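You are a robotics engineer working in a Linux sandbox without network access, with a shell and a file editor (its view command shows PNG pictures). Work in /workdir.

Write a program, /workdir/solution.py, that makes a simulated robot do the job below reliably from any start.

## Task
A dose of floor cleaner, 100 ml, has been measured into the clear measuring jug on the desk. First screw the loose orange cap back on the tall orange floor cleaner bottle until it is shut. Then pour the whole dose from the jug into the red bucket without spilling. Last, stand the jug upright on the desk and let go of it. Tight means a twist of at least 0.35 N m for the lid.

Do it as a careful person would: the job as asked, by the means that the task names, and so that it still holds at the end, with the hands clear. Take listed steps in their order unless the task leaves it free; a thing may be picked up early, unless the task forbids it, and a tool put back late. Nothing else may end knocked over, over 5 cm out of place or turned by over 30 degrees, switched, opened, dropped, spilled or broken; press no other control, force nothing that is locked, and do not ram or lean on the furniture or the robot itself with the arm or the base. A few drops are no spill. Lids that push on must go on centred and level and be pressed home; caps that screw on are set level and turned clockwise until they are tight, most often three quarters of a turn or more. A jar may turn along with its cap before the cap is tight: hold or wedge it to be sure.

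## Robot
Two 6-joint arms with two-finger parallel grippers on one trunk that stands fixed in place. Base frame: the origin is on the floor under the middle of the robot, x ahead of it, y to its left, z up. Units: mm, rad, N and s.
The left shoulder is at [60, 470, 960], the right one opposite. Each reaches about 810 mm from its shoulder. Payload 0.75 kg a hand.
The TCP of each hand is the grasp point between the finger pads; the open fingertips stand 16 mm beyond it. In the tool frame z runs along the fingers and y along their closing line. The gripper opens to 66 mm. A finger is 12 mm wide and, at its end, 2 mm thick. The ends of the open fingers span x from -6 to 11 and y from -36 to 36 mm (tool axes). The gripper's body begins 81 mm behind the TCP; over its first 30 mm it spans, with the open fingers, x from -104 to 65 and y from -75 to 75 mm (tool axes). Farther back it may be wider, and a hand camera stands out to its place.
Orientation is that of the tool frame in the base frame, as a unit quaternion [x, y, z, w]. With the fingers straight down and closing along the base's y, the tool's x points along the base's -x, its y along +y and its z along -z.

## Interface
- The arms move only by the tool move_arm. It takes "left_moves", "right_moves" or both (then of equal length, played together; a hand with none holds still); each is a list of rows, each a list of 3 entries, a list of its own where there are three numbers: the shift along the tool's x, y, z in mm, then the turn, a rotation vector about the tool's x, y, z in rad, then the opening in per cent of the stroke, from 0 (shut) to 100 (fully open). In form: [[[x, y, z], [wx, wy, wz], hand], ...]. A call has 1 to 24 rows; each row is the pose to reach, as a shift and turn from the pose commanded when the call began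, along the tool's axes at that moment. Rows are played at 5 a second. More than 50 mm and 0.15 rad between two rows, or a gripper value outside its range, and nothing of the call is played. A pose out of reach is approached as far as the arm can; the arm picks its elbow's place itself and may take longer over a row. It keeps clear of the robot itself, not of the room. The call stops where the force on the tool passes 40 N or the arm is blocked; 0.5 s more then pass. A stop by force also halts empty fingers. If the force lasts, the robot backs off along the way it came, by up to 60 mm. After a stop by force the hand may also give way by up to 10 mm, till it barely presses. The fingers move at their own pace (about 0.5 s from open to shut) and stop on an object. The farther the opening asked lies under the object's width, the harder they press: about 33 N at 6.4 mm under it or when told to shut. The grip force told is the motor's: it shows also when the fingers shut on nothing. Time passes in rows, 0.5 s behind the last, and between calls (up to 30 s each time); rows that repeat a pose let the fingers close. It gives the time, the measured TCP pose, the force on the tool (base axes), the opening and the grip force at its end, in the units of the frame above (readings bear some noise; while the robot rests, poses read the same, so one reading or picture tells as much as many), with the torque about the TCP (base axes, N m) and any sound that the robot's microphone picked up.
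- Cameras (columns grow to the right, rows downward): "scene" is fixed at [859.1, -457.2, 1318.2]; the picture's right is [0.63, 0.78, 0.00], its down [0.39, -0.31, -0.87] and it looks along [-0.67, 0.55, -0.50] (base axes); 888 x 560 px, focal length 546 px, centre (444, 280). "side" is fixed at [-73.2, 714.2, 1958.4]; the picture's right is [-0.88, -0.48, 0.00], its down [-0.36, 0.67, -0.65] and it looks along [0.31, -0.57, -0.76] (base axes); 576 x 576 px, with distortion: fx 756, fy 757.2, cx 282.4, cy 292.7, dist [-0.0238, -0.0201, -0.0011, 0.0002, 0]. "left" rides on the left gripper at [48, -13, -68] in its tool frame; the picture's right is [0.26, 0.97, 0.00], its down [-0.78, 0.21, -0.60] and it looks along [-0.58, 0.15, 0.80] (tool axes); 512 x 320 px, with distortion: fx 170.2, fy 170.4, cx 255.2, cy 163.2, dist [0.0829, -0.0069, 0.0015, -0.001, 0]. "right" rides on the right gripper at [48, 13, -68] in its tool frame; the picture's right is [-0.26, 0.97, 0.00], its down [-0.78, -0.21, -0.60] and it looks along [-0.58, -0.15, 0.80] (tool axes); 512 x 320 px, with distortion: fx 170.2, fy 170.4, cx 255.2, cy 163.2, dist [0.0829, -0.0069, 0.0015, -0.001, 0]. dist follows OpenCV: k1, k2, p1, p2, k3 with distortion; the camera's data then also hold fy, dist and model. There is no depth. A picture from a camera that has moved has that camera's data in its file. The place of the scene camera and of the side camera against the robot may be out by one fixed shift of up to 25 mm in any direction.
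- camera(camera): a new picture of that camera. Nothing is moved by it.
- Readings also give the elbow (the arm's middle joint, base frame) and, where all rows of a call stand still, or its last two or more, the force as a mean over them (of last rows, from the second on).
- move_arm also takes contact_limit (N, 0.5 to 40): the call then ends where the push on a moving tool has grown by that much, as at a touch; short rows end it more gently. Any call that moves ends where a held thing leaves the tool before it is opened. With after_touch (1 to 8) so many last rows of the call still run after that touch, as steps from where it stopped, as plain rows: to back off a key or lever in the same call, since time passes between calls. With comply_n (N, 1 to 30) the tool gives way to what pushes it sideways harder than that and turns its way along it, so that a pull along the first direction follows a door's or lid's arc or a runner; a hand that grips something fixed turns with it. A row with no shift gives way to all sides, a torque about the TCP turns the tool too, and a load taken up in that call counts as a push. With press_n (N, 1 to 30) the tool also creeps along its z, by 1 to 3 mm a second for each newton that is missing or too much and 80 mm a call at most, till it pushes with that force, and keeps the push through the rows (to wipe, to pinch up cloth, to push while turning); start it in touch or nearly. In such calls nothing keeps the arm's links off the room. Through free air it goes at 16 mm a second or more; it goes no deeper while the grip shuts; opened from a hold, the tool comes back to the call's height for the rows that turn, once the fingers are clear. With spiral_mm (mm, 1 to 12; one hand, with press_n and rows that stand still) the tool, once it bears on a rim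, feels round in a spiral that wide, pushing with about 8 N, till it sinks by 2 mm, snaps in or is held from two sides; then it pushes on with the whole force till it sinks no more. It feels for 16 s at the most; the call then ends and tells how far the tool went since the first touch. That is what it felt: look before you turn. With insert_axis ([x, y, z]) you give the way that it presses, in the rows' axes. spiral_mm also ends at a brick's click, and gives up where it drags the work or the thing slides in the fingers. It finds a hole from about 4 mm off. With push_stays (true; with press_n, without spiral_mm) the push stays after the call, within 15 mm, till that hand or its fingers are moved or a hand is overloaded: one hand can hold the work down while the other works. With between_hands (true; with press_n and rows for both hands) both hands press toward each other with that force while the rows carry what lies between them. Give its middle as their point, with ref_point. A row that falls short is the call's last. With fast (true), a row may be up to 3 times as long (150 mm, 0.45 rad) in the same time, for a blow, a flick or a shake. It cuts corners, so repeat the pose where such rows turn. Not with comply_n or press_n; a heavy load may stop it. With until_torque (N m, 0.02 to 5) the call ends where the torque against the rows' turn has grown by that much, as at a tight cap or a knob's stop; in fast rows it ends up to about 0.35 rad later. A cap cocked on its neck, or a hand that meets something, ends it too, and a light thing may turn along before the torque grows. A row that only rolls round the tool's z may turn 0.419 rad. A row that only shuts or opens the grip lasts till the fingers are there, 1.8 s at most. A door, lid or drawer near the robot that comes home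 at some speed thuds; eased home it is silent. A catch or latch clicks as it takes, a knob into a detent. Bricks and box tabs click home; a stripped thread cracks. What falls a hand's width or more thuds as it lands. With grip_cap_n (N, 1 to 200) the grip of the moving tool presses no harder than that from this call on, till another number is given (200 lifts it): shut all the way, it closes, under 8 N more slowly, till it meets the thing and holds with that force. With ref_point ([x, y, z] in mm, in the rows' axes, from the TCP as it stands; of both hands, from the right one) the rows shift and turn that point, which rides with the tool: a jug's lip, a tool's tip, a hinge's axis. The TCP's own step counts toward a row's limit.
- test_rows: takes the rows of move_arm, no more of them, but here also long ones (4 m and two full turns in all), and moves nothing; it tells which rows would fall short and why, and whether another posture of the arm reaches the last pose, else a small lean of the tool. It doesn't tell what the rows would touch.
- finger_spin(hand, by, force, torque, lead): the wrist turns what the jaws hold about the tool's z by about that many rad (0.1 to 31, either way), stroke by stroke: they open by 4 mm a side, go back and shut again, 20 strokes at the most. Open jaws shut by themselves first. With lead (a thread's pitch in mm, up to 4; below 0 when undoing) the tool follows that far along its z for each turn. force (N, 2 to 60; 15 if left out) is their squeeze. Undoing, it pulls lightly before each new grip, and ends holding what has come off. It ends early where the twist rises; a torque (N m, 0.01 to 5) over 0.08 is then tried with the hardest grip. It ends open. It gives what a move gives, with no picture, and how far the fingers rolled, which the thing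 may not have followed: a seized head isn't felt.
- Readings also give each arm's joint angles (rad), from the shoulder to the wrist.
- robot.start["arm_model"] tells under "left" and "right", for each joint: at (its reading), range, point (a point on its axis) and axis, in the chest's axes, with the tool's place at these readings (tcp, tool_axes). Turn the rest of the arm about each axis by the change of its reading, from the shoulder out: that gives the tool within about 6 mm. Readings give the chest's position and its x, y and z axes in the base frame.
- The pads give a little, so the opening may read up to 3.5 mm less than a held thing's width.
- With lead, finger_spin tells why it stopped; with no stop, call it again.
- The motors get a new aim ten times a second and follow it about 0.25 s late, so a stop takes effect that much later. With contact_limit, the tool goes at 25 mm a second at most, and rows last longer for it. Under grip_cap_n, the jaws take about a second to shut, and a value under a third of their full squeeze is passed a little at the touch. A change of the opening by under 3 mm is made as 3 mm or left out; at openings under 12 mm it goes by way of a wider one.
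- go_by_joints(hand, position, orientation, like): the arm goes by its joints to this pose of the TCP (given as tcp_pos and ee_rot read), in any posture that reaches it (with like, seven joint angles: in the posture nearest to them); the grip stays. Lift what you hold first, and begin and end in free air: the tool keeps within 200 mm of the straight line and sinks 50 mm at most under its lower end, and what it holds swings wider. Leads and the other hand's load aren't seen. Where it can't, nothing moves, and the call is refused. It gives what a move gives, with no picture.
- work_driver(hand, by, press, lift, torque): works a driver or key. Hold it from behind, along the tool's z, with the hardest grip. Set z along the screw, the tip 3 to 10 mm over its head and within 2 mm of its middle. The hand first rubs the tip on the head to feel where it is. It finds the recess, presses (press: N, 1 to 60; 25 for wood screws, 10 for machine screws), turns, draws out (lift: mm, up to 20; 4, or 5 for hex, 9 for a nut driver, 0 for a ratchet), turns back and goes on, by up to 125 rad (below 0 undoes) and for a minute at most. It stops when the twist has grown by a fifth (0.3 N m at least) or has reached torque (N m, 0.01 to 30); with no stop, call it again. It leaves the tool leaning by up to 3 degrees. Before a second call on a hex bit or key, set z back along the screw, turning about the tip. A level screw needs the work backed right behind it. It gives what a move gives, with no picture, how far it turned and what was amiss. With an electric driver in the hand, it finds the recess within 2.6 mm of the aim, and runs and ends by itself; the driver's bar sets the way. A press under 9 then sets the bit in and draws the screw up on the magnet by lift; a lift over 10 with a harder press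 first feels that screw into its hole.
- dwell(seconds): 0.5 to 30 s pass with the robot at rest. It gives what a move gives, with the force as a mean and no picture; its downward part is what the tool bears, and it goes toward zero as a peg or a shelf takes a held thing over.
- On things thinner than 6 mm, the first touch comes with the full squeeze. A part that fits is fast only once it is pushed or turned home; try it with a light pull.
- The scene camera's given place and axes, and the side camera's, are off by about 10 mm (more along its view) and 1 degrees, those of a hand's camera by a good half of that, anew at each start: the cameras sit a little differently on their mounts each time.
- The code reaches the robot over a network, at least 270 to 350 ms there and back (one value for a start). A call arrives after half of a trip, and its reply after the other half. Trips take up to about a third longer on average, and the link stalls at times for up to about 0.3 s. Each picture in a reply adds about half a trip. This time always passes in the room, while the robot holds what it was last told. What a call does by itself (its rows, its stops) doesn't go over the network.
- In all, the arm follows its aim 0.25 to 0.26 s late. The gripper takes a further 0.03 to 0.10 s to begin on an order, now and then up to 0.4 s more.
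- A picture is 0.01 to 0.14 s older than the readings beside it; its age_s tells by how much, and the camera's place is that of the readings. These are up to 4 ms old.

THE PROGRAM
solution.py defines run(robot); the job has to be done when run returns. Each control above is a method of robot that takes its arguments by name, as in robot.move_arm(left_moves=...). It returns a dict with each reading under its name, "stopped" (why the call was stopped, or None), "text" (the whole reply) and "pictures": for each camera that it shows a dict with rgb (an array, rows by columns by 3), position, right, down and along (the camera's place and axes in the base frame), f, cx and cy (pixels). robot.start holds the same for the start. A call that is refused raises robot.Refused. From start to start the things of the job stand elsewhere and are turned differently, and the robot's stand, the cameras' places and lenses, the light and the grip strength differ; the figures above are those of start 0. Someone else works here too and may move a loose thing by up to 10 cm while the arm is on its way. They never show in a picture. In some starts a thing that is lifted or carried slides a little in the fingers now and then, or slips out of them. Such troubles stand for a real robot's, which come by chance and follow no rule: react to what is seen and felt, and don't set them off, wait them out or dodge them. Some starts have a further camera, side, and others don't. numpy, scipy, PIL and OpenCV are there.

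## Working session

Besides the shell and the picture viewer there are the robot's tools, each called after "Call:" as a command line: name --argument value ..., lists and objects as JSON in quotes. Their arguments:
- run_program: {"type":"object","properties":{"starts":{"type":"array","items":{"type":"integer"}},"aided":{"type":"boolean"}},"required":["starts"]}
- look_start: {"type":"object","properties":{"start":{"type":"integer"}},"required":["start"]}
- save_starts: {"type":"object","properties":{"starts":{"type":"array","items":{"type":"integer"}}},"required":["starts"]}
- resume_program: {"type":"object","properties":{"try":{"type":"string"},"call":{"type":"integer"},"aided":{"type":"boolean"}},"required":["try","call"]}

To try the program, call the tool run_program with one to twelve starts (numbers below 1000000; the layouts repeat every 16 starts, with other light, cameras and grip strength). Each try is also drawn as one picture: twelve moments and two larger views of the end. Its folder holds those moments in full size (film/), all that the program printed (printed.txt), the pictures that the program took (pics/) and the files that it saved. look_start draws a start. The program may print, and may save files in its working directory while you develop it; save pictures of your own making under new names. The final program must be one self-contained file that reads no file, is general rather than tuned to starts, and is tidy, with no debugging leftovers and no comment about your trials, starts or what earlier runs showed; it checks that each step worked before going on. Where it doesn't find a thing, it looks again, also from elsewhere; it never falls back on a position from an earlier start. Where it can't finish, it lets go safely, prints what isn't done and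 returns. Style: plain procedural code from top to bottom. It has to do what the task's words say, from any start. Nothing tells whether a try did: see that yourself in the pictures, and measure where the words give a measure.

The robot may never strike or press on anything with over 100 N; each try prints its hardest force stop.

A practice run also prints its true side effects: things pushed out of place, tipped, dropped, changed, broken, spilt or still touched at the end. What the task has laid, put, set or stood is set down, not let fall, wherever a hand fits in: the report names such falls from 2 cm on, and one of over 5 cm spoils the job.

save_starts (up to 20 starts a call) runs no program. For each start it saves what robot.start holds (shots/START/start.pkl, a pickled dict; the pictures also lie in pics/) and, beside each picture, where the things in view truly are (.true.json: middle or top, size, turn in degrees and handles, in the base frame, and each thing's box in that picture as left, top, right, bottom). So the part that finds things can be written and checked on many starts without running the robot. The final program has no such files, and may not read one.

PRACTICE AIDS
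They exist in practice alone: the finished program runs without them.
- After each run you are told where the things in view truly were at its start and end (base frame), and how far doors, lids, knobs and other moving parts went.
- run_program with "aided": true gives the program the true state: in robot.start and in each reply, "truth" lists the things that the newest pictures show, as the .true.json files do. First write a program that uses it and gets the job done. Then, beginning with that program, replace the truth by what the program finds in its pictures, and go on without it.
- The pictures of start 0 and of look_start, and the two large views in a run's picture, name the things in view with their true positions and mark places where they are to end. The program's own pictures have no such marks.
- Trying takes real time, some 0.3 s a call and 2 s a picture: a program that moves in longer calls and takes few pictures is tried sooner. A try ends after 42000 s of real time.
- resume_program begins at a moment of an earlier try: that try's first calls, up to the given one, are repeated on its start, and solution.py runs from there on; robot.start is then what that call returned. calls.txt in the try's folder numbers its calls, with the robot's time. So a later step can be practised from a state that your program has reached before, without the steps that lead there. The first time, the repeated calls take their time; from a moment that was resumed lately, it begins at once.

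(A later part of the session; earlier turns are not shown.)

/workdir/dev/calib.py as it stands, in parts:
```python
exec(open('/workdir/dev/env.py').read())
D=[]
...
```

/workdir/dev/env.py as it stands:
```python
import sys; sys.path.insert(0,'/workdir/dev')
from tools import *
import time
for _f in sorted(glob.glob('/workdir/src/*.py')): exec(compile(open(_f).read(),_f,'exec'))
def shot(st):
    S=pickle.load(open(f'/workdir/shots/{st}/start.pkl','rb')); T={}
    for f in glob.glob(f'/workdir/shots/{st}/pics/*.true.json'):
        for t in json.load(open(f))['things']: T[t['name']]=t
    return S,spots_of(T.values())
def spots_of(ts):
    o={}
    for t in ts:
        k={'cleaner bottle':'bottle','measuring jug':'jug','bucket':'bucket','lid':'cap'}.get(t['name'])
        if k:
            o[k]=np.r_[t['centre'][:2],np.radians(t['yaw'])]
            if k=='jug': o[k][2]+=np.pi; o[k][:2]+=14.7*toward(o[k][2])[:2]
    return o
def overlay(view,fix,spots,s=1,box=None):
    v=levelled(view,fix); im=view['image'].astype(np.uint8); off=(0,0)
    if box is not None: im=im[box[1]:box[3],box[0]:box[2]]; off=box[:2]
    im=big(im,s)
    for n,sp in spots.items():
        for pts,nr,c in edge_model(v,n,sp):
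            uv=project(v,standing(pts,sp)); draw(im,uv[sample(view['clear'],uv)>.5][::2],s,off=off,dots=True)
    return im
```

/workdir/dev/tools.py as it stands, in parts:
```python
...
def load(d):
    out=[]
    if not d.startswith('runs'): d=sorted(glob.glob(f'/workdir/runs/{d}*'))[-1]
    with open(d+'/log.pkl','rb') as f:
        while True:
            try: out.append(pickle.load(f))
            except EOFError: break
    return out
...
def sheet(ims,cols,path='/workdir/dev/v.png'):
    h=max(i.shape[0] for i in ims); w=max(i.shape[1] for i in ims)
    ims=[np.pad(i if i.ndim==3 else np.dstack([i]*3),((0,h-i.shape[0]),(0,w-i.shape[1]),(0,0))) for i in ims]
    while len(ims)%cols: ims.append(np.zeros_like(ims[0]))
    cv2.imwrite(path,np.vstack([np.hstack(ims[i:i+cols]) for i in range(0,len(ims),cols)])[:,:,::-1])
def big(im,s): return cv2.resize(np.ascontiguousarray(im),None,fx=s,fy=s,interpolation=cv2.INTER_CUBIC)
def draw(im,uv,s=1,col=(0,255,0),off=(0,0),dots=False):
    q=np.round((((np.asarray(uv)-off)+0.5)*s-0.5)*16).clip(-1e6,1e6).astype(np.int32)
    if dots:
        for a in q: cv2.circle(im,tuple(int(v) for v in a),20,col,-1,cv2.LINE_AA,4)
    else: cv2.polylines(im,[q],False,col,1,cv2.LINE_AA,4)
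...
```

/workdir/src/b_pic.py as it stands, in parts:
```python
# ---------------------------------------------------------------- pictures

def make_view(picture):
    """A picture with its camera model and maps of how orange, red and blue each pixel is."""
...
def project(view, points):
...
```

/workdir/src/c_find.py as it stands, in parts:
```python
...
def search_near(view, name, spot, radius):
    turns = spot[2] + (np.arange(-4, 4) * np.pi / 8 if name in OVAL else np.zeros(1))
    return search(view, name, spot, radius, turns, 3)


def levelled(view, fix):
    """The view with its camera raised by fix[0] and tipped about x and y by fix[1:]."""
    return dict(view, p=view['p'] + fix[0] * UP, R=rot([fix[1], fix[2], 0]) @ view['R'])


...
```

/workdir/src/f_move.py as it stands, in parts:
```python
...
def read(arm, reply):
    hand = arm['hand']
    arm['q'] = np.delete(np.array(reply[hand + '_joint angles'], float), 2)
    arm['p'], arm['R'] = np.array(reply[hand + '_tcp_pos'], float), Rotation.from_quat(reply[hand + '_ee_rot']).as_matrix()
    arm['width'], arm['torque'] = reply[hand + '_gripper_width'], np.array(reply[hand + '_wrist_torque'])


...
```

View /workdir/start0/pics/000_scene.png

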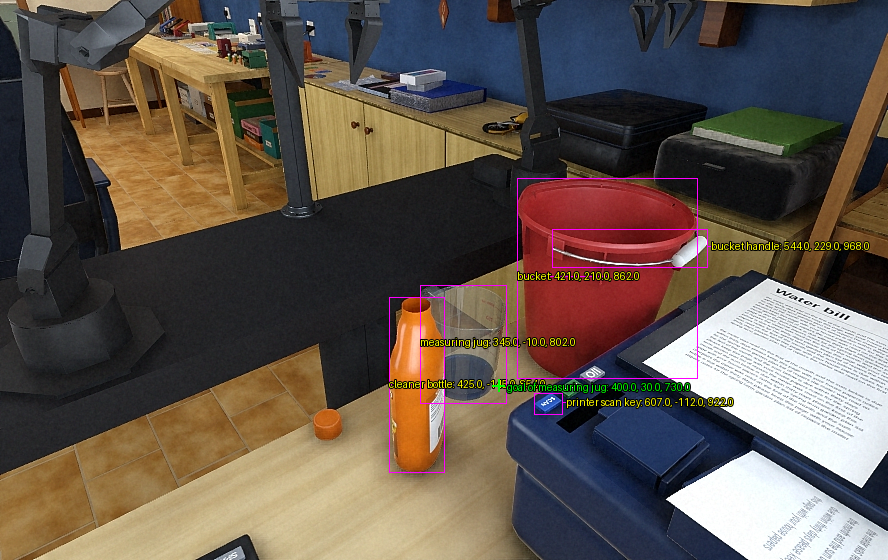

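```bash
cd /workdir && cat > /tmp/t.py <<'E'
exec(open('/workdir/dev/env.py').read())
ims=[]
for st in range(16):
    S,T=shot(st); im=S['pictures']['scene']['rgb'].copy(); im=cv2.resize(im,None,fx=.5,fy=.5,interpolation=cv2.INTER_AREA); cv2.putText(im,str(st),(5,25),0,.9,(0,255,0),2); ims.append(im)
    TT={}
    for f in glob.glob(f'/workdir/shots/{st}/pics/*.true.json'):
        for t in json.load(open(f))['things']: TT[t['name']]=t
    print(st,'side' in S['pictures'], {k:T[k].round(0)[:2].tolist() for k in ('cap',) if k in T}, [(n,[int(x) for x in t['centre']]) for n,t in TT.items() if 'centre' in t and n not in('cleaner bottle','measuring jug','bucket','lid','bucket handle') and t['centre'][0]<650 and abs(t['centre'][1])<600][:6])
sheet(ims,4)
E
python3 /tmp/t.py
```

```text
0 True {} [('printer scan key', [607, -112, 922])]
1 True {} [('keyboard print key', [431, -474, 746]), ('keyboard mail key', [428, -526, 746]), ('keyboard save key', [435, -422, 746]), ('keyboard m key', [457, -477, 746]), ('keyboard n key', [458, -458, 746]), ('keyboard back key', [455, -506, 746])]
2 True {} [('keyboard mail key', [478, -476, 746])]
3 True {} [('keyboard print key', [431, -474, 746]), ('keyboard mail key', [428, -526, 746]), ('keyboard save key', [435, -422, 746]), ('keyboard m key', [457, -477, 746]), ('keyboard n key', [458, -458, 746]), ('keyboard back key', [455, -506, 746])]
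4 True {} [('keyboard mail key', [478, -476, 746])]
5 True {} [('keyboard print key', [431, -474, 746]), ('keyboard mail key', [428, -526, 746]), ('keyboard save key', [435, -422, 746]), ('keyboard m key', [457, -477, 746]), ('keyboard n key', [458, -458, 746]), ('keyboard back key', [455, -506, 746])]
6 True {} [('keyboard save key', [385, -472, 746]), ('keyboard print key', [381, -524, 746]), ('keyboard space key', [388, -420, 746]), ('keyboard v key', [411, -470, 746]), ('keyboard b key', [410, -489, 746]), ('keyboard c key', [412, -451, 746])]
7 True {} [('keyboard mail key', [428, -476, 746]), ('keyboard print key', [431, -424, 746]), ('keyboard enter key', [453, -484, 746]), ('keyboard back key', [455, -456, 746]), ('keyboard m key', [457, -427, 746]), ('keyboard save key', [435, -372, 746])]
8 True {} [('keyboard mail key', [428, -476, 746]), ('keyboard print key', [431, -424, 746]), ('keyboard enter key', [453, -484, 746]), ('keyboard back key', [455, -456, 746]), ('keyboard m key', [457, -427, 746]), ('printer power key', [607, 60, 922])]
9 True {} [('printer scan key', [557, -112, 922]), ('printer copy key', [557, -76, 922]), ('printer power key', [557, -40, 922])]
10 True {} [('keyboard print key', [431, -474, 746]), ('keyboard mail key', [428, -526, 746]), ('keyboard save key', [435, -422, 746]), ('keyboard m key', [457, -477, 746]), ('keyboard n key', [458, -458, 746]), ('keyboard back key', [455, -506, 746])]
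11 True {} [('keyboard print key', [431, -474, 746]), ('keyboard mail key', [428, -526, 746]), ('keyboard save key', [435, -422, 746]), ('keyboard m key', [457, -477, 746]), ('keyboard n key', [458, -458, 746]), ('keyboard back key', [455, -506, 746])]
12 True {} []
13 True {} [('printer scan key', [557, -112, 922]), ('printer copy key', [557, -76, 922]), ('printer power key', [557, -40, 922])]
14 True {} [('keyboard mail key', [428, -476, 746]), ('printer power key', [607, 60, 922]), ('keyboard print key', [431, -424, 746]), ('keyboard enter key', [453, -484, 746]), ('keyboard back key', [455, -456, 746]), ('keyboard m key', [457, -427, 746])]
15 True {} [('keyboard print key', [431, -474, 746]), ('keyboard mail key', [428, -526, 746]), ('keyboard save key', [435, -422, 746]), ('keyboard m key', [457, -477, 746]), ('keyboard n key', [458, -458, 746]), ('keyboard back key', [455, -506, 746])]
```

View /workdir/dev/v.png

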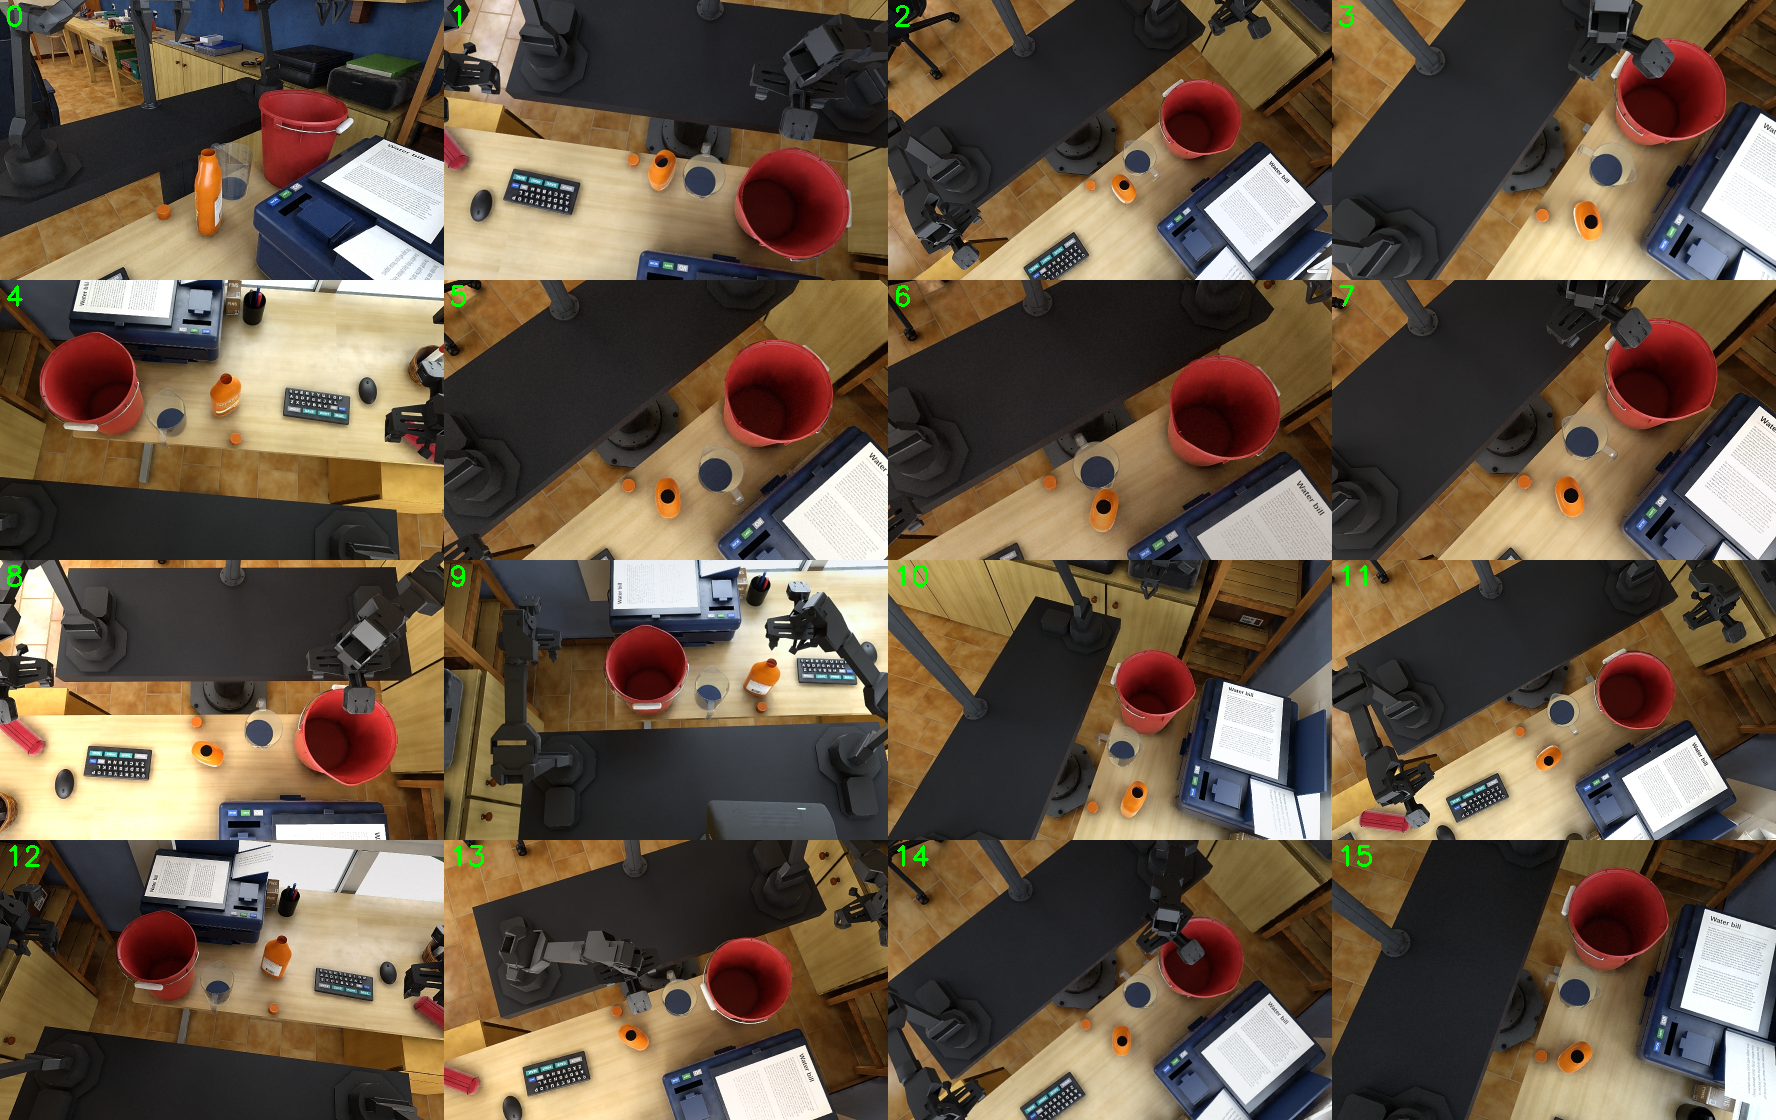

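```bash
cd /workdir && cat dev/e2.py dev/e3.py dev/e4.py; for r in 003 004 005; do echo == $r; cut -c1-330 runs/${r}_start1/printed.txt | tail -14; done
```

```text
def run(robot):
    robot = Log(robot)
    r = robot.start
    for h in ('left', 'right'): CMD[h] = pose(r, h)
    def settle(h, p, R, g):
        p = np.array(p, float)
        r = move(robot, h, p, R, g, hold=1)
        for k in range(2):
            q, Q = pose(r, h)
            if np.linalg.norm(q - p) < 2: break
            r = move(robot, h, CMD[h][0] + 0.7 * (p - q), rotv(0.7 * logv(R @ Q.T)) @ CMD[h][1], g, hold=1)
        q, Q = pose(r, h)
        print(h, p, q - p, np.degrees(logv(Q @ R.T)), CMD[h][0] - p, r[h + '_force'])
        robot.camera(camera=h)
        return r
    goto(robot, 'right', [300, -220, 1080], down_frame(0.8))
    settle('right', [357, -79, 1020], down_frame(0.8), 100)
    settle('right', [357, -79, 1020], down_frame(0.0), 100)
    settle('right', [357, -79, 1020], down_frame(-0.8), 50)
    settle('right', [320, -200, 1020], down_frame(-0.8), 0)
    settle('right', [320, -180, 900], down_frame(-0.8), 100)
    settle('right', [320, -180, 800], down_frame(-0.8), 100)
    settle('right', [320, -200, 1050], down_frame(-0.8), 100)
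    move(robot, 'right', [300, -400, 1100], down_frame(0), 100)
    goto(robot, 'left', [265, 40, 1080], down_frame(0))
    settle('left', [265, 40, 1000], down_frame(0), 100)
    settle('left', [265, 40, 910], down_frame(0), 100)
    settle('left', [265, 70, 940], down_frame(-1.2, 0.3), 100)
def run(robot):
    robot = Log(robot)
    A = new_arm(robot, 'right')
    R = down_frame(-1.6)
    glide(A, [320, -200, 1050], R); show('a', A)
    c = np.array([320., -180, 730])
    glide(A, c + [0, -5, 80], R, tol=1); show('b', A, c + [0, -5, 80])
    c, g = fit_cap(snap(A, True), c); print('cap', c, g)
    glide(A, c + [0, 0, 45], R, tol=1); show('c', A, c + [0, 0, 45])
    c, g = fit_cap(snap(A, True), c); print('cap', c, g)
    glide(A, c + [0, 0, 19], R, tol=1); show('d', A, c + [0, 0, 19])
    print('cap', fit_cap(snap(A), c))
    set_grip(A, 0); show('shut', A)
    snap(A)
    glide(A, c + [0, -10, 60], R); show('lift', A); snap(A)
    glide(A, c + [0, -10, 310], R); show('lift', A); snap(A)
    m = np.array([357., -79, 978])
    R = down_frame(1.05 + 2.6)
    for y in (-0.6, 0.4, 1.4, 2.4): glide(A, c + [0, -10, 310], down_frame(y))
    glide(A, m + [-10, -15, 65], R, tol=1); show('over', A); snap(A)
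    glide(A, m + [0, 0, 65], R, tol=1); show('over', A); snap(A)
    for y in (2.6, 1.6, 0.6, -0.4, -1.4):
        glide(A, m + [0, 0, 65], down_frame(y), tol=1); snap(A)
    for y in (0.6, 2.6): glide(A, m + [0, 0, 65], down_frame(y))
    glide(A, m + [0, 0, 40], R, tol=1); show('over', A); snap(A)
def run(robot):
    robot = Log(robot)
    A = new_arm(robot, 'right'); A['grip'] = 0
    R = down_frame(3.65)
    A['cmd'] = forward('right', A['q'] + [0, 0, 0.004, 0, 0, 0])
    p = np.array([359.4, -78, 1017.])
    glide(A, p, R, tol=0.7); show('a', A)
    for z in (1006, 1000, 994, 988, 984, 980, 976, 972):
        p[2] = z
        glide(A, p, R, learn=z > 1003, hold=1); show('dn %d' % z, A)
    snap(A)
    for k in range(11):
        p0, R0 = A['cmd']
        play(A, [(p0, R0 @ rot_z(0.5))], until_torque=0.5); show('turn', A)
        if k % 3 == 2: snap(A)
        if A['stopped']: break
    snap(A)
== 003
right [ 357.  -79. 1020.] [-0.5  0.2 -0.6] [-0.09  0.21 -0.04] [0.49 2.17 6.58] [-1.9, -4.1, 0.9]
right [ 357.  -79. 1020.] [-0.3 -0.3 -5. ] [-0.57  0.46 -0.11] [0.21 0.   6.86] [-7.1, -9.3, -5.7]
right [ 357.  -79. 1020.] [ 0.2  0.8 -5. ] [-0.27  0.24 -0.06] [0.35 0.91 7.07] [4.0, 4.8, 2.2]
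right [ 320. -200. 1020.] [ 0.7 -0.1 -1.2] [-0.12  0.3   0.3 ] [-0.21 -2.17 10.36] [11.8, 12.0, 2.6]
right [ 320. -180.  900.] [-1.  -1.3 -3. ] [-0.42  0.18 -0.21] [2.03 0.42 3.85] [-5.4, -6.2, -2.5]
right [ 320. -180.  800.] [-1.7 -2.3 -3.2] [-0.38  0.28  0.04] [2.66 3.78 3.36] [-8.7, -9.7, 2.6]
right [ 320. -200. 1050.] [ 0.4  0.9 -1.6] [-0.32  0.13  0.3 ] [ 1.19 -1.68 16.03] [-0.7, 0.0, -9.5]
left [ 265.   40. 1000.] [ 1.3 -0.3 -2.5] [0.46 0.23 0.  ] [-1.05 -1.61 22.05] [3.7, -4.4, -6.6]
left [265.  40. 910.] [ 0.   0.1 -0.1] [0.34 0.11 0.  ] [0. 0. 0.] [1.5, -2.8, 6.0]
left [265.  70. 940.] [ 0.7  0.9 -2. ] [ 0.01  0.31 -0.12] [ 1.26 -0.28 16.03] [6.9, -15.3, -0.9]
== 004
b #6 p [ 0.4  0.2 -0.4] z [0. 0.] q6 2.43 F [10.9 12.7 -5.2] T [-0.32  0.32 -0.05] w 65.9 g 0.1  
mount [-3.11  2.3  -0.23 -0.01 -0.01 -0.01] 1.0
cap [ 321.71 -180.1   734.81] 0.9666666666666667
c #11 p [-0.31  0.2  -0.11] z [-0.16  0.  ] q6 2.44 F [ 0.6 -0.2 -8.4] T [ 0.   -0.07  0.12] w 65.9 g 0.0  
mount [-3.11  2.29 -0.27 -0.01 -0.01 -0.01] 1.0
cap [ 321.09 -179.35  735.  ] 0.9444444444444444
d #17 p [0.11 0.15 0.7 ] z [ 0.24 -0.08] q6 2.44 F [3.7 3.7 5.3] T [-0.33  0.33 -0.06] w 65.9 g 0.1  
cap (array([ 320.72, -178.8 ,  734.92]), np.float64(0.9111111111111111))
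shut #19 p [ 320.3 -179.2  754.2] z [ 0.08 -0.08] q6 2.44 F [-5.7 -6.2  5.2] T [ 0.33 -0.35  0.02] w 37.6 g 33.2  
lift #21 p [ 321.  -188.1  796. ] z [0.08 0.24] q6 2.42 F [ 8.7 10.3 -8.3] T [ 0.27 -0.33  0.02] w 37.6 g 32.8  
lift #23 p [ 317.5 -189.8 1044.4] z [-0.32  0.  ] q6 2.42 F [-1.  -1.1 -8.4] T [ 0.31 -0.18  0.03] w 37.6 g 32.4  
over #31 p [ 346.6  -93.3 1042.7] z [-0.22 -0.06] q6 -2.73 F [ 2.7  3.4 -2. ] T [ 0.06 -0.09  0.01] w 37.6 g 32.6  
over #34 p [ 357.5  -78.6 1042.3] z [ 0.06 -0.22] q6 -2.73 F [-14.2 -19.2 -10.2] T [ 0.23 -0.19  0.  ] w 37.6 g 32.7  
over #63 p [ 356.4  -79.  1017.6] z [0.08 0.14] q6 -2.73 F [14.1 18.5  6. ] T [-0.36  0.16  0.02] w 37.6 g 33.0  
== 005
dn 980 #11 p [360.1 -77.6 985.1] z [0.53 0.25] q6 -2.73 F [11.2 14.2 19.3] T [-1.02  0.07  0.  ] w 37.6 g 33.7  
dn 976 #12 p [360.1 -77.4 985. ] z [0.61 0.39] q6 -2.73 F [ 5.   8.6 19.2] T [-0.97  0.08 -0.09] w 37.6 g 32.5  
dn 972 #13 p [360.5 -76.6 985. ] z [0.71 0.9 ] q6 -2.73 F [ 8.5 12.7 24.9] T [-1.02  0.15 -0.06] w 37.6 g 33.3  
turn #15 p [361.2 -76.  984.6] z [1.01 1.16] q6 -2.25 F [ 9.  11.7 24.5] T [-0.91  0.07  0.05] w 37.6 g 32.9  
turn #16 p [360.7 -75.6 984.2] z [1.13 1.26] q6 -1.75 F [-1.9 -1.1 14.4] T [-0.13 -0.16  0.09] w 37.6 g 33.3  
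turn #17 p [360.6 -75.1 983.7] z [0.91 1.46] q6 -1.25 F [ 0.6  3.1 15.5] T [ 0.18 -0.3   0.07] w 37.6 g 32.5  
turn #19 p [361.2 -75.2 983.4] z [1.15 1.44] q6 -0.75 F [ 9.8 14.9 22.9] T [-0.48 -0.09  0.11] w 37.6 g 33.1  
turn #20 p [361.7 -75.9 983.1] z [1.11 1.43] q6 -0.26 F [ 1.   2.  17.2] T [-0.15 -0.7   0.09] w 37.6 g 33.4  
turn #21 p [362.2 -76.6 982.9] z [1.18 1.14] q6 0.24 F [-0.2  1.9 15.5] T [-0.2  -0.68  0.08] w 37.6 g 33.2  
turn #23 p [361.9 -77.1 982.6] z [1.06 1.12] q6 0.75 F [ 9.  10.7 21.4] T [-0.61 -0.08  0.07] w 37.6 g 32.9  
turn #24 p [361.3 -76.8 982.1] z [1.   1.11] q6 1.25 F [ 3.4  5.8 15.1] T [-0.39 -0.13  0.1 ] w 37.6 g 32.5  
turn #25 p [360.3 -76.1 981.9] z [0.66 1.21] q6 1.74 F [-4.7 -6.3 10.3] T [-0.13 -0.24  0.15] w 37.6 g 33.2  
turn #27 p [363.3 -77.5 981.2] z [0.76 1.15] q6 2.24 F [-4.4 -6.1 10.3] T [ 0.06 -0.14  0.18] w 37.6 g 32.8  
turn #28 p [362.3 -76.8 980.9] z [0.79 1.04] q6 2.74 F [ 3.9  4.5 14.1] T [-0.09 -0.2   0.22] w 37.6 g 32.6  
```

```bash
cd /workdir && cat dev/e6.py dev/e7.py; for r in 007 008 009 010; do echo == $r; cut -c1-250 runs/${r}_start1/printed.txt | grep -v '^mount' | head -12; done; ls runs/010_start1/pics runs/010_start1/film
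```

```text
def run(robot):
    robot = Log(robot)
    A = new_arm(robot, 'right'); B = new_arm(robot, 'left')
    cam = robot.start['pictures']['side']['position']
    p = np.array([400., -330, 1100])
    v = unit(p + [0, 0, 40] - cam)
    z = unit(-UP + v * v[2] * 1.0); z = unit(z - v * (z @ v))
    R = tool_frame(z, v)
    def jump(arm, p, R):
        take(arm, robot.go_by_joints(hand=arm['hand'], position=list(p), orientation=Rot.from_matrix(R).as_quat().tolist())); arm['cmd'] = (np.array(p, float), R)
    R = down_frame(0)
    glide(B, [265, 40, 1080], R); snap(B, True)
    glide(B, [300, 40, 1000], R); snap(B, True)
    glide(B, [265, 40, 920], R, tol=1); snap(B, True)
    glide(B, [268, 38, 880], R, tol=1); snap(B, True)
    glide(B, [268, 38, 835], R, tol=1); show('dn', B); snap(B)
    set_grip(B, 0); show('shut', B); snap(B)
    glide(B, [268, 38, 880], R); show('lift', B); snap(B); robot.camera(camera='side')
    glide(B, [268, 38, 1000], R); show('lift', B); snap(B); robot.camera(camera='side')
def run(robot):
    robot = Log(robot)
    A = new_arm(robot, 'right'); B = new_arm(robot, 'left')
    glide(A, [320, -260, 1050], down_frame(-1.0)); snap(A, True)
    glide(A, [320, -260, 1050], down_frame(0.5))
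    for p, yaw, lean in (([300, -260, 1000], 1.2, 0.7), ([270, -170, 930], 1.4, 0.9), ([262, -110, 880], 1.5, 0.9), ([262, -80, 850], 1.5, 0.9), ([270, -200, 930], 1.2, 0.9), ([420, -250, 920], 1.9, 0.9), ([330, -200, 1050], 1.2, 0.6), ([357, -79, 1030], 0.8, 0.0), ([357, -79, 1030], -0.8, 0.0), ([357, -79, 1030], 2.4, 0.0)):
        glide(A, p, down_frame(yaw, lean)); show('v', A, np.array(p)); snap(A)
    glide(A, [300, -400, 1100], down_frame(1.0))
    glide(B, [300, 40, 1080], down_frame(0)); snap(B, True)
    for p, yaw, lean in (([290, 60, 1020], -0.9, 0.8), ([290, -10, 960], -0.7, 0.9)):
        glide(B, p, down_frame(yaw, lean)); show('v', B, np.array(p)); snap(B)
== 007
g #1 p [-0.9 -0.5 -0.7] z [ 29.72 -21.66] q6 1.43 F [1.3 0.8 6.9] T [-0.16  0.31 -0.25] w 65.9 g 0.0  
g #3 p [-2.2  0.1  0.9] z [ 30.35 -20.97] q6 3.00 F [ 5.2  2.9 -1.8] T [ 0.2  -0.1   0.26] w 65.9 g 0.1  
Traceback (most recent call last):
  File "solution.py", line 259, in run
    jump(A, p, tool_frame(-v, z)); show('g', A, p); robot.camera(camera='side')
    ~~~~^^^^^^^^^^^^^^^^^^^^^^^^^
  File "solution.py", line 255, in jump
    take(arm, robot.go_by_joints(hand=arm['hand'], position=list(p), orientation=Rot.from_matrix(R).as_quat().tolist())); arm['cmd'] = (np.array(p, float), R)
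== 008
dn #21 p [268.2  38.7 833.2] z [0.34 0.46] q6 1.13 F [-1.2  4.3  3.5] T [-0.4  -0.17 -0.01] w 65.9 g 0.0  
shut #23 p [267.5  39.7 832.5] z [0.11 0.69] q6 1.13 F [ 3.2 -6.8  6.9] T [ 0.43  0.01 -0.09] w 21.7 g 33.1  
lift #25 p [267.5  38.8 880.3] z [ 0.23 -0.23] q6 1.12 F [ -0.4   0.1 -10. ] T [-0.27 -0.26  0.07] w 21.9 g 32.1  
lift #28 p [269.6  37.2 994.1] z [-0.23  0.34] q6 1.12 F [  1.1  -0.9 -11.8] T [-0.32 -0.18  0.  ] w 21.7 g 32.9  
== 009
v #4 p [ 0.7 -1.3  6.3] z [14.44 34.59] q6 -1.16 F [11.8  6.   3.5] T [-0.15  0.29  0.25] w 65.9 g 0.1  
v #6 p [ 2.4 -0.7  0.4] z [ 7.99 44.07] q6 -2.00 F [2.9 0.7 6. ] T [0.17 0.17 0.3 ] w 65.9 g 0.1  
v #8 p [ 4.  -0.6 -1.7] z [ 3.87 44.79] q6 -2.36 F [-8.1 -9.2  4.7] T [-0.36 -0.19 -0.21] w 65.9 g 0.0  
v #10 p [0.1 1.5 2.3] z [ 3.23 44.84] q6 -2.48 F [ -6.6 -10.5   5.4] T [0.29 0.1  0.26] w 65.9 g 0.2  
v #12 p [-0.2 -0.6 -1.2] z [16.03 41.94] q6 -2.02 F [10.7  8.5 -2.7] T [0.29 0.18 0.27] w 65.9 g 0.0  
v #14 p [-1.4  0.6  1.5] z [-14.55  42.27] q6 -2.13 F [-15.1  -1.5   0. ] T [-0.02 -0.2  -0.29] w 65.9 g 0.1  
v #16 p [ 0.3  3.1 -2.3] z [11.6  30.25] q6 -0.73 F [-0.2 -0.7 -8.2] T [-0.02  0.2   0.09] w 65.9 g 0.1  
v #18 p [-1.7  0.5 -6.7] z [-0.15 -0.81] q6 0.13 F [-14.1 -19.1 -10.3] T [ 0.3  -0.08  0.06] w 65.9 g 0.1  
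v #20 p [-0.4  1.8 -0.1] z [-0.19 -0.17] q6 1.71 F [-2.5 -3.1 -9.6] T [ 0.05 -0.14  0.02] w 65.9 g 0.1  
v #23 p [ 0.7 -1.2 -0.1] z [-0.2  -0.11] q6 3.06 F [14.5 18.8  6.6] T [-0.2   0.26  0.  ] w 65.9 g 0.1  right hand out of reach, approached as far as the arm can: row 1 (row 1: joint 6 at its end (1 is at the shoulder); short by 1.0 mm and 0.105 rad)
v #29 p [-0.7  1.4  6.7] z [ 25.73 -32.4 ] q6 0.50 F [  5.  -14.8   1. ] T [0.26 0.23 0.18] w 65.9 g 0.1  
v #31 p [1.4 0.5 1.2] z [ 34.27 -29.18] q6 1.46 F [-2.9 13.9  1. ] T [-0.26  0.22 -0.28] w 65.9 g 0.0  
== 010
dn #14 p [282.4  39.  850.4] z [16.88 -0.05] q6 1.39 F [-1.   3.1  3.9] T [-0.25  0.05 -0.05] w 46.0 g 0.1  
dn {'centre': [345.0, 40.0, 802.0], 'yaw': 180.0, 'tilt': 0, 'foot_top_z': [730.0, 875.0], 'handles': [[265.0, 40.0, 810.0]]}
shut #17 p [282.8  39.3 850.1] z [17.1  -0.02] q6 1.39 F [-1.4 -0.6  5.9] T [ 0.18 -0.05  0.12] w 16.5 g 32.9  
shut {'centre': [345.0, 41.0, 803.0], 'yaw': 178.0, 'tilt': 0, 'foot_top_z': [730.0, 875.0], 'handles': [[265.0, 44.0, 810.0]]}
lift #19 p [282.5  41.7 883.4] z [16.88  0.68] q6 1.36 F [  0.3  -0.2 -12.3] T [-0.38 -0.01 -0.11] w 16.3 g 32.7  
lift {'centre': [344.0, 44.0, 836.0], 'yaw': 178.0, 'tilt': 1, 'foot_top_z': [762.0, 909.0], 'handles': [[264.0, 46.0, 843.0]]}
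lift #21 p [ 277.2   45.4 1167. ] z [16.34  0.74] q6 1.00 F [-1.9  7.5 -4.7] T [-0.31  0.11 -0.15] w 16.3 g 32.6  
up {'centre': [338.0, 44.0, 1121.0], 'yaw': 177.0, 'tilt': 0, 'foot_top_z': [1048.0, 1194.0], 'handles': [[258.0, 48.0, 1129.0]]}
over #25 p [ 340.7   97.  1128.6] z [10.9  13.16] q6 1.75 F [  7.9 -15.3   6.2] T [0.04 0.15 0.05] w 16.3 g 32.4  left hand out of reach, approached as far as the arm can: row 2 (row 2: joint 5 at its end (1 is at the shoulder); short by 10.0 mm and 
over {'centre': [382.0, 143.0, 1082.0], 'yaw': -131.0, 'tilt': 0, 'foot_top_z': [1009.0, 1155.0], 'handles': [[329.0, 82.0, 1088.0]]}
tilt 29 #29 p [ 345.5   98.1 1128.8] z [10.85 12.52] q6 1.14 F [-0.2 -0.7 -2.9] T [0.15 0.18 0.14] w 16.3 g 32.9  left hand out of reach, approached as far as the arm can: row 1 (row 1: joint 5 at its end (1 is at the shoulder); short by 4.0 mm and 0
tilt {'centre': [399.0, 122.0, 1079.0], 'yaw': -164.0, 'tilt': 9, 'foot_top_z': [993.0, 1164.0], 'handles': [[323.0, 99.0, 1090.0]]}
runs/010_start1/film:
00_0s.png
01_11s.png
02_29s.png
03_37s.png
04_61s.png
05_76s.png
06_93s.png
07_104s.png
08_123s.png
09_137s.png
10_166s.png
11_185s.png

runs/010_start1/pics:
000_left.json
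000_left.png
000_right.json
000_right.png
000_scene.json
000_scene.png
000_side.json
000_side.png
003_left.json
003_left.png
011_left.json
011_left.png
018_left.json
018_left.png
019_left.json
019_left.png
021_left.json
021_left.png
024_left.json
024_left.png
026_left.json
026_left.png
027_side.json
027_side.png
031_left.json
031_left.png
032_scene.json
032_scene.png
035_left.json
035_left.png
042_left.json
042_left.png
049_left.json
049_left.png
057_left.json
057_left.png
066_left.json
066_left.png
073_left.json
073_left.png
074_side.json
074_side.png
075_scene.json
075_scene.png
099_left.json
099_left.png
126_left.json
126_left.png
```

```bash
cd /workdir && cat > /tmp/t.py <<'E'
exec(open('/workdir/dev/env.py').read())
rd=lambda f:cv2.imread('/workdir/runs/'+f)[:,:,::-1]
sheet([big(rd('010_start1/pics/'+f+'.png'),1.4) for f in ('003_left','011_left','018_left','026_left')],2)
E
python3 /tmp/t.py; cut -c1-200 runs/010_start1/printed.txt | grep "^tilt {\|^back\|^set"
```

```text
tilt {'centre': [399.0, 122.0, 1079.0], 'yaw': -164.0, 'tilt': 9, 'foot_top_z': [993.0, 1164.0], 'handles': [[323.0, 99.0, 1090.0]]}
tilt {'centre': [398.0, 141.0, 1011.0], 'yaw': -81.0, 'tilt': 28, 'foot_top_z': [907.0, 1115.0], 'handles': [[407.0, 63.0, 1030.0]]}
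tilt {'centre': [384.0, 139.0, 1028.0], 'yaw': -71.0, 'tilt': 42, 'foot_top_z': [915.0, 1142.0], 'handles': [[405.0, 65.0, 1055.0]]}
tilt {'centre': [447.0, 106.0, 1126.0], 'yaw': 178.0, 'tilt': 34, 'foot_top_z': [1030.0, 1221.0], 'handles': [[366.0, 105.0, 1133.0]]}
tilt {'centre': [152.0, 55.0, 1317.0], 'yaw': -112.0, 'tilt': 131, 'foot_top_z': [1216.0, 1419.0], 'handles': [[118.0, -18.0, 1321.0]]}
tilt {'centre': [48.0, 284.0, 1490.0], 'yaw': 15.0, 'tilt': 106, 'foot_top_z': [1369.0, 1612.0], 'handles': [[95.0, 303.0, 1553.0]]}
back {'centre': [538.0, 671.0, 1595.0], 'yaw': 0.0, 'tilt': 131, 'foot_top_z': [1481.0, 1708.0], 'handles': [[585.0, 671.0, 1529.0]]}
set #101 p [ 391.6 1064.5  979.1] z [-6.81 38.78] q6 -1.09 F [-14.  -19.5  -6.3] T [-0.46 -0.14  0.04] w 15.8 g 33.6 stopped in row 11 (left hand): the arm was blocked (hand on something outside); the
set {'centre': [434.0, 1119.0, 986.0], 'yaw': -156.0, 'tilt': 91, 'foot_top_z': [908.0, 1064.0], 'handles': [[365.0, 1080.0, 1002.0]]}
```

View /workdir/dev/v.png

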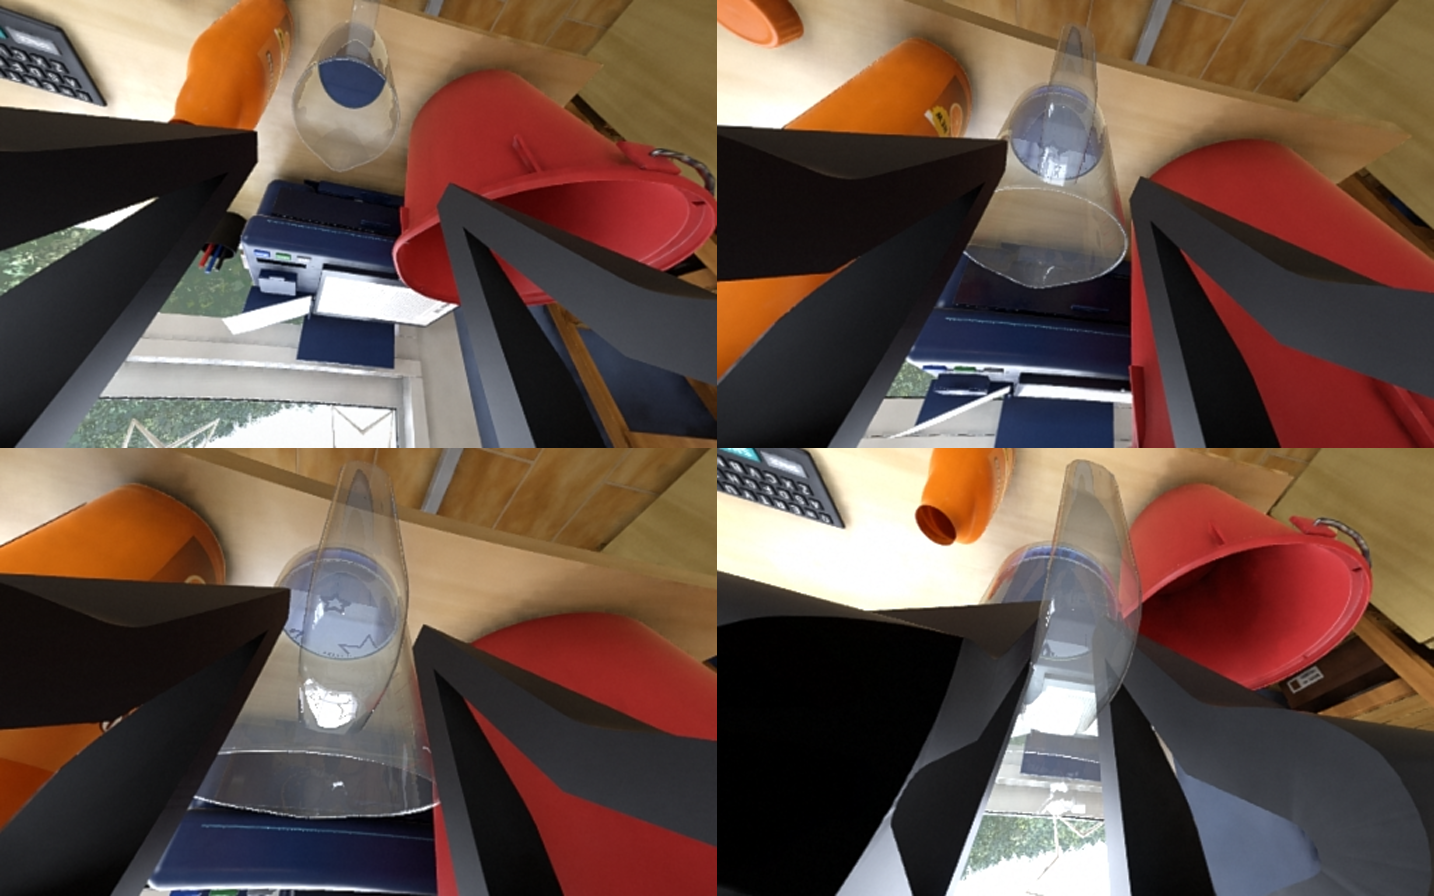

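```bash
cd /workdir && cat > /tmp/t.py <<'E'
exec(open('/workdir/dev/env.py').read())
ims=[]
for st in (0,8,4,9):
    S,T=shot(st); v=make_view(S['pictures']['scene']); sp={}
    for n in ('bucket','bottle','jug'): sp[n]=search_near(v,n,T[n],45)[1]
    fix,sp,q=fit(v,sp,doubt=(15,.015,.015)); c=levelled(v,fix); c['p']=c['p']+np.r_[T['bottle'][:2]-sp['bottle'][:2],0]
    im=S['pictures']['scene']['rgb'].copy()
    for x,col in ((150,(0,255,0)),(200,(255,255,0))):
        draw(im,project(c,np.array([[x,y,833.] for y in range(-600,601,50)])),1,col)
    ims.append(im)
sheet(ims,2)
E
python3 /tmp/t.py
```

```text
(no output)
```

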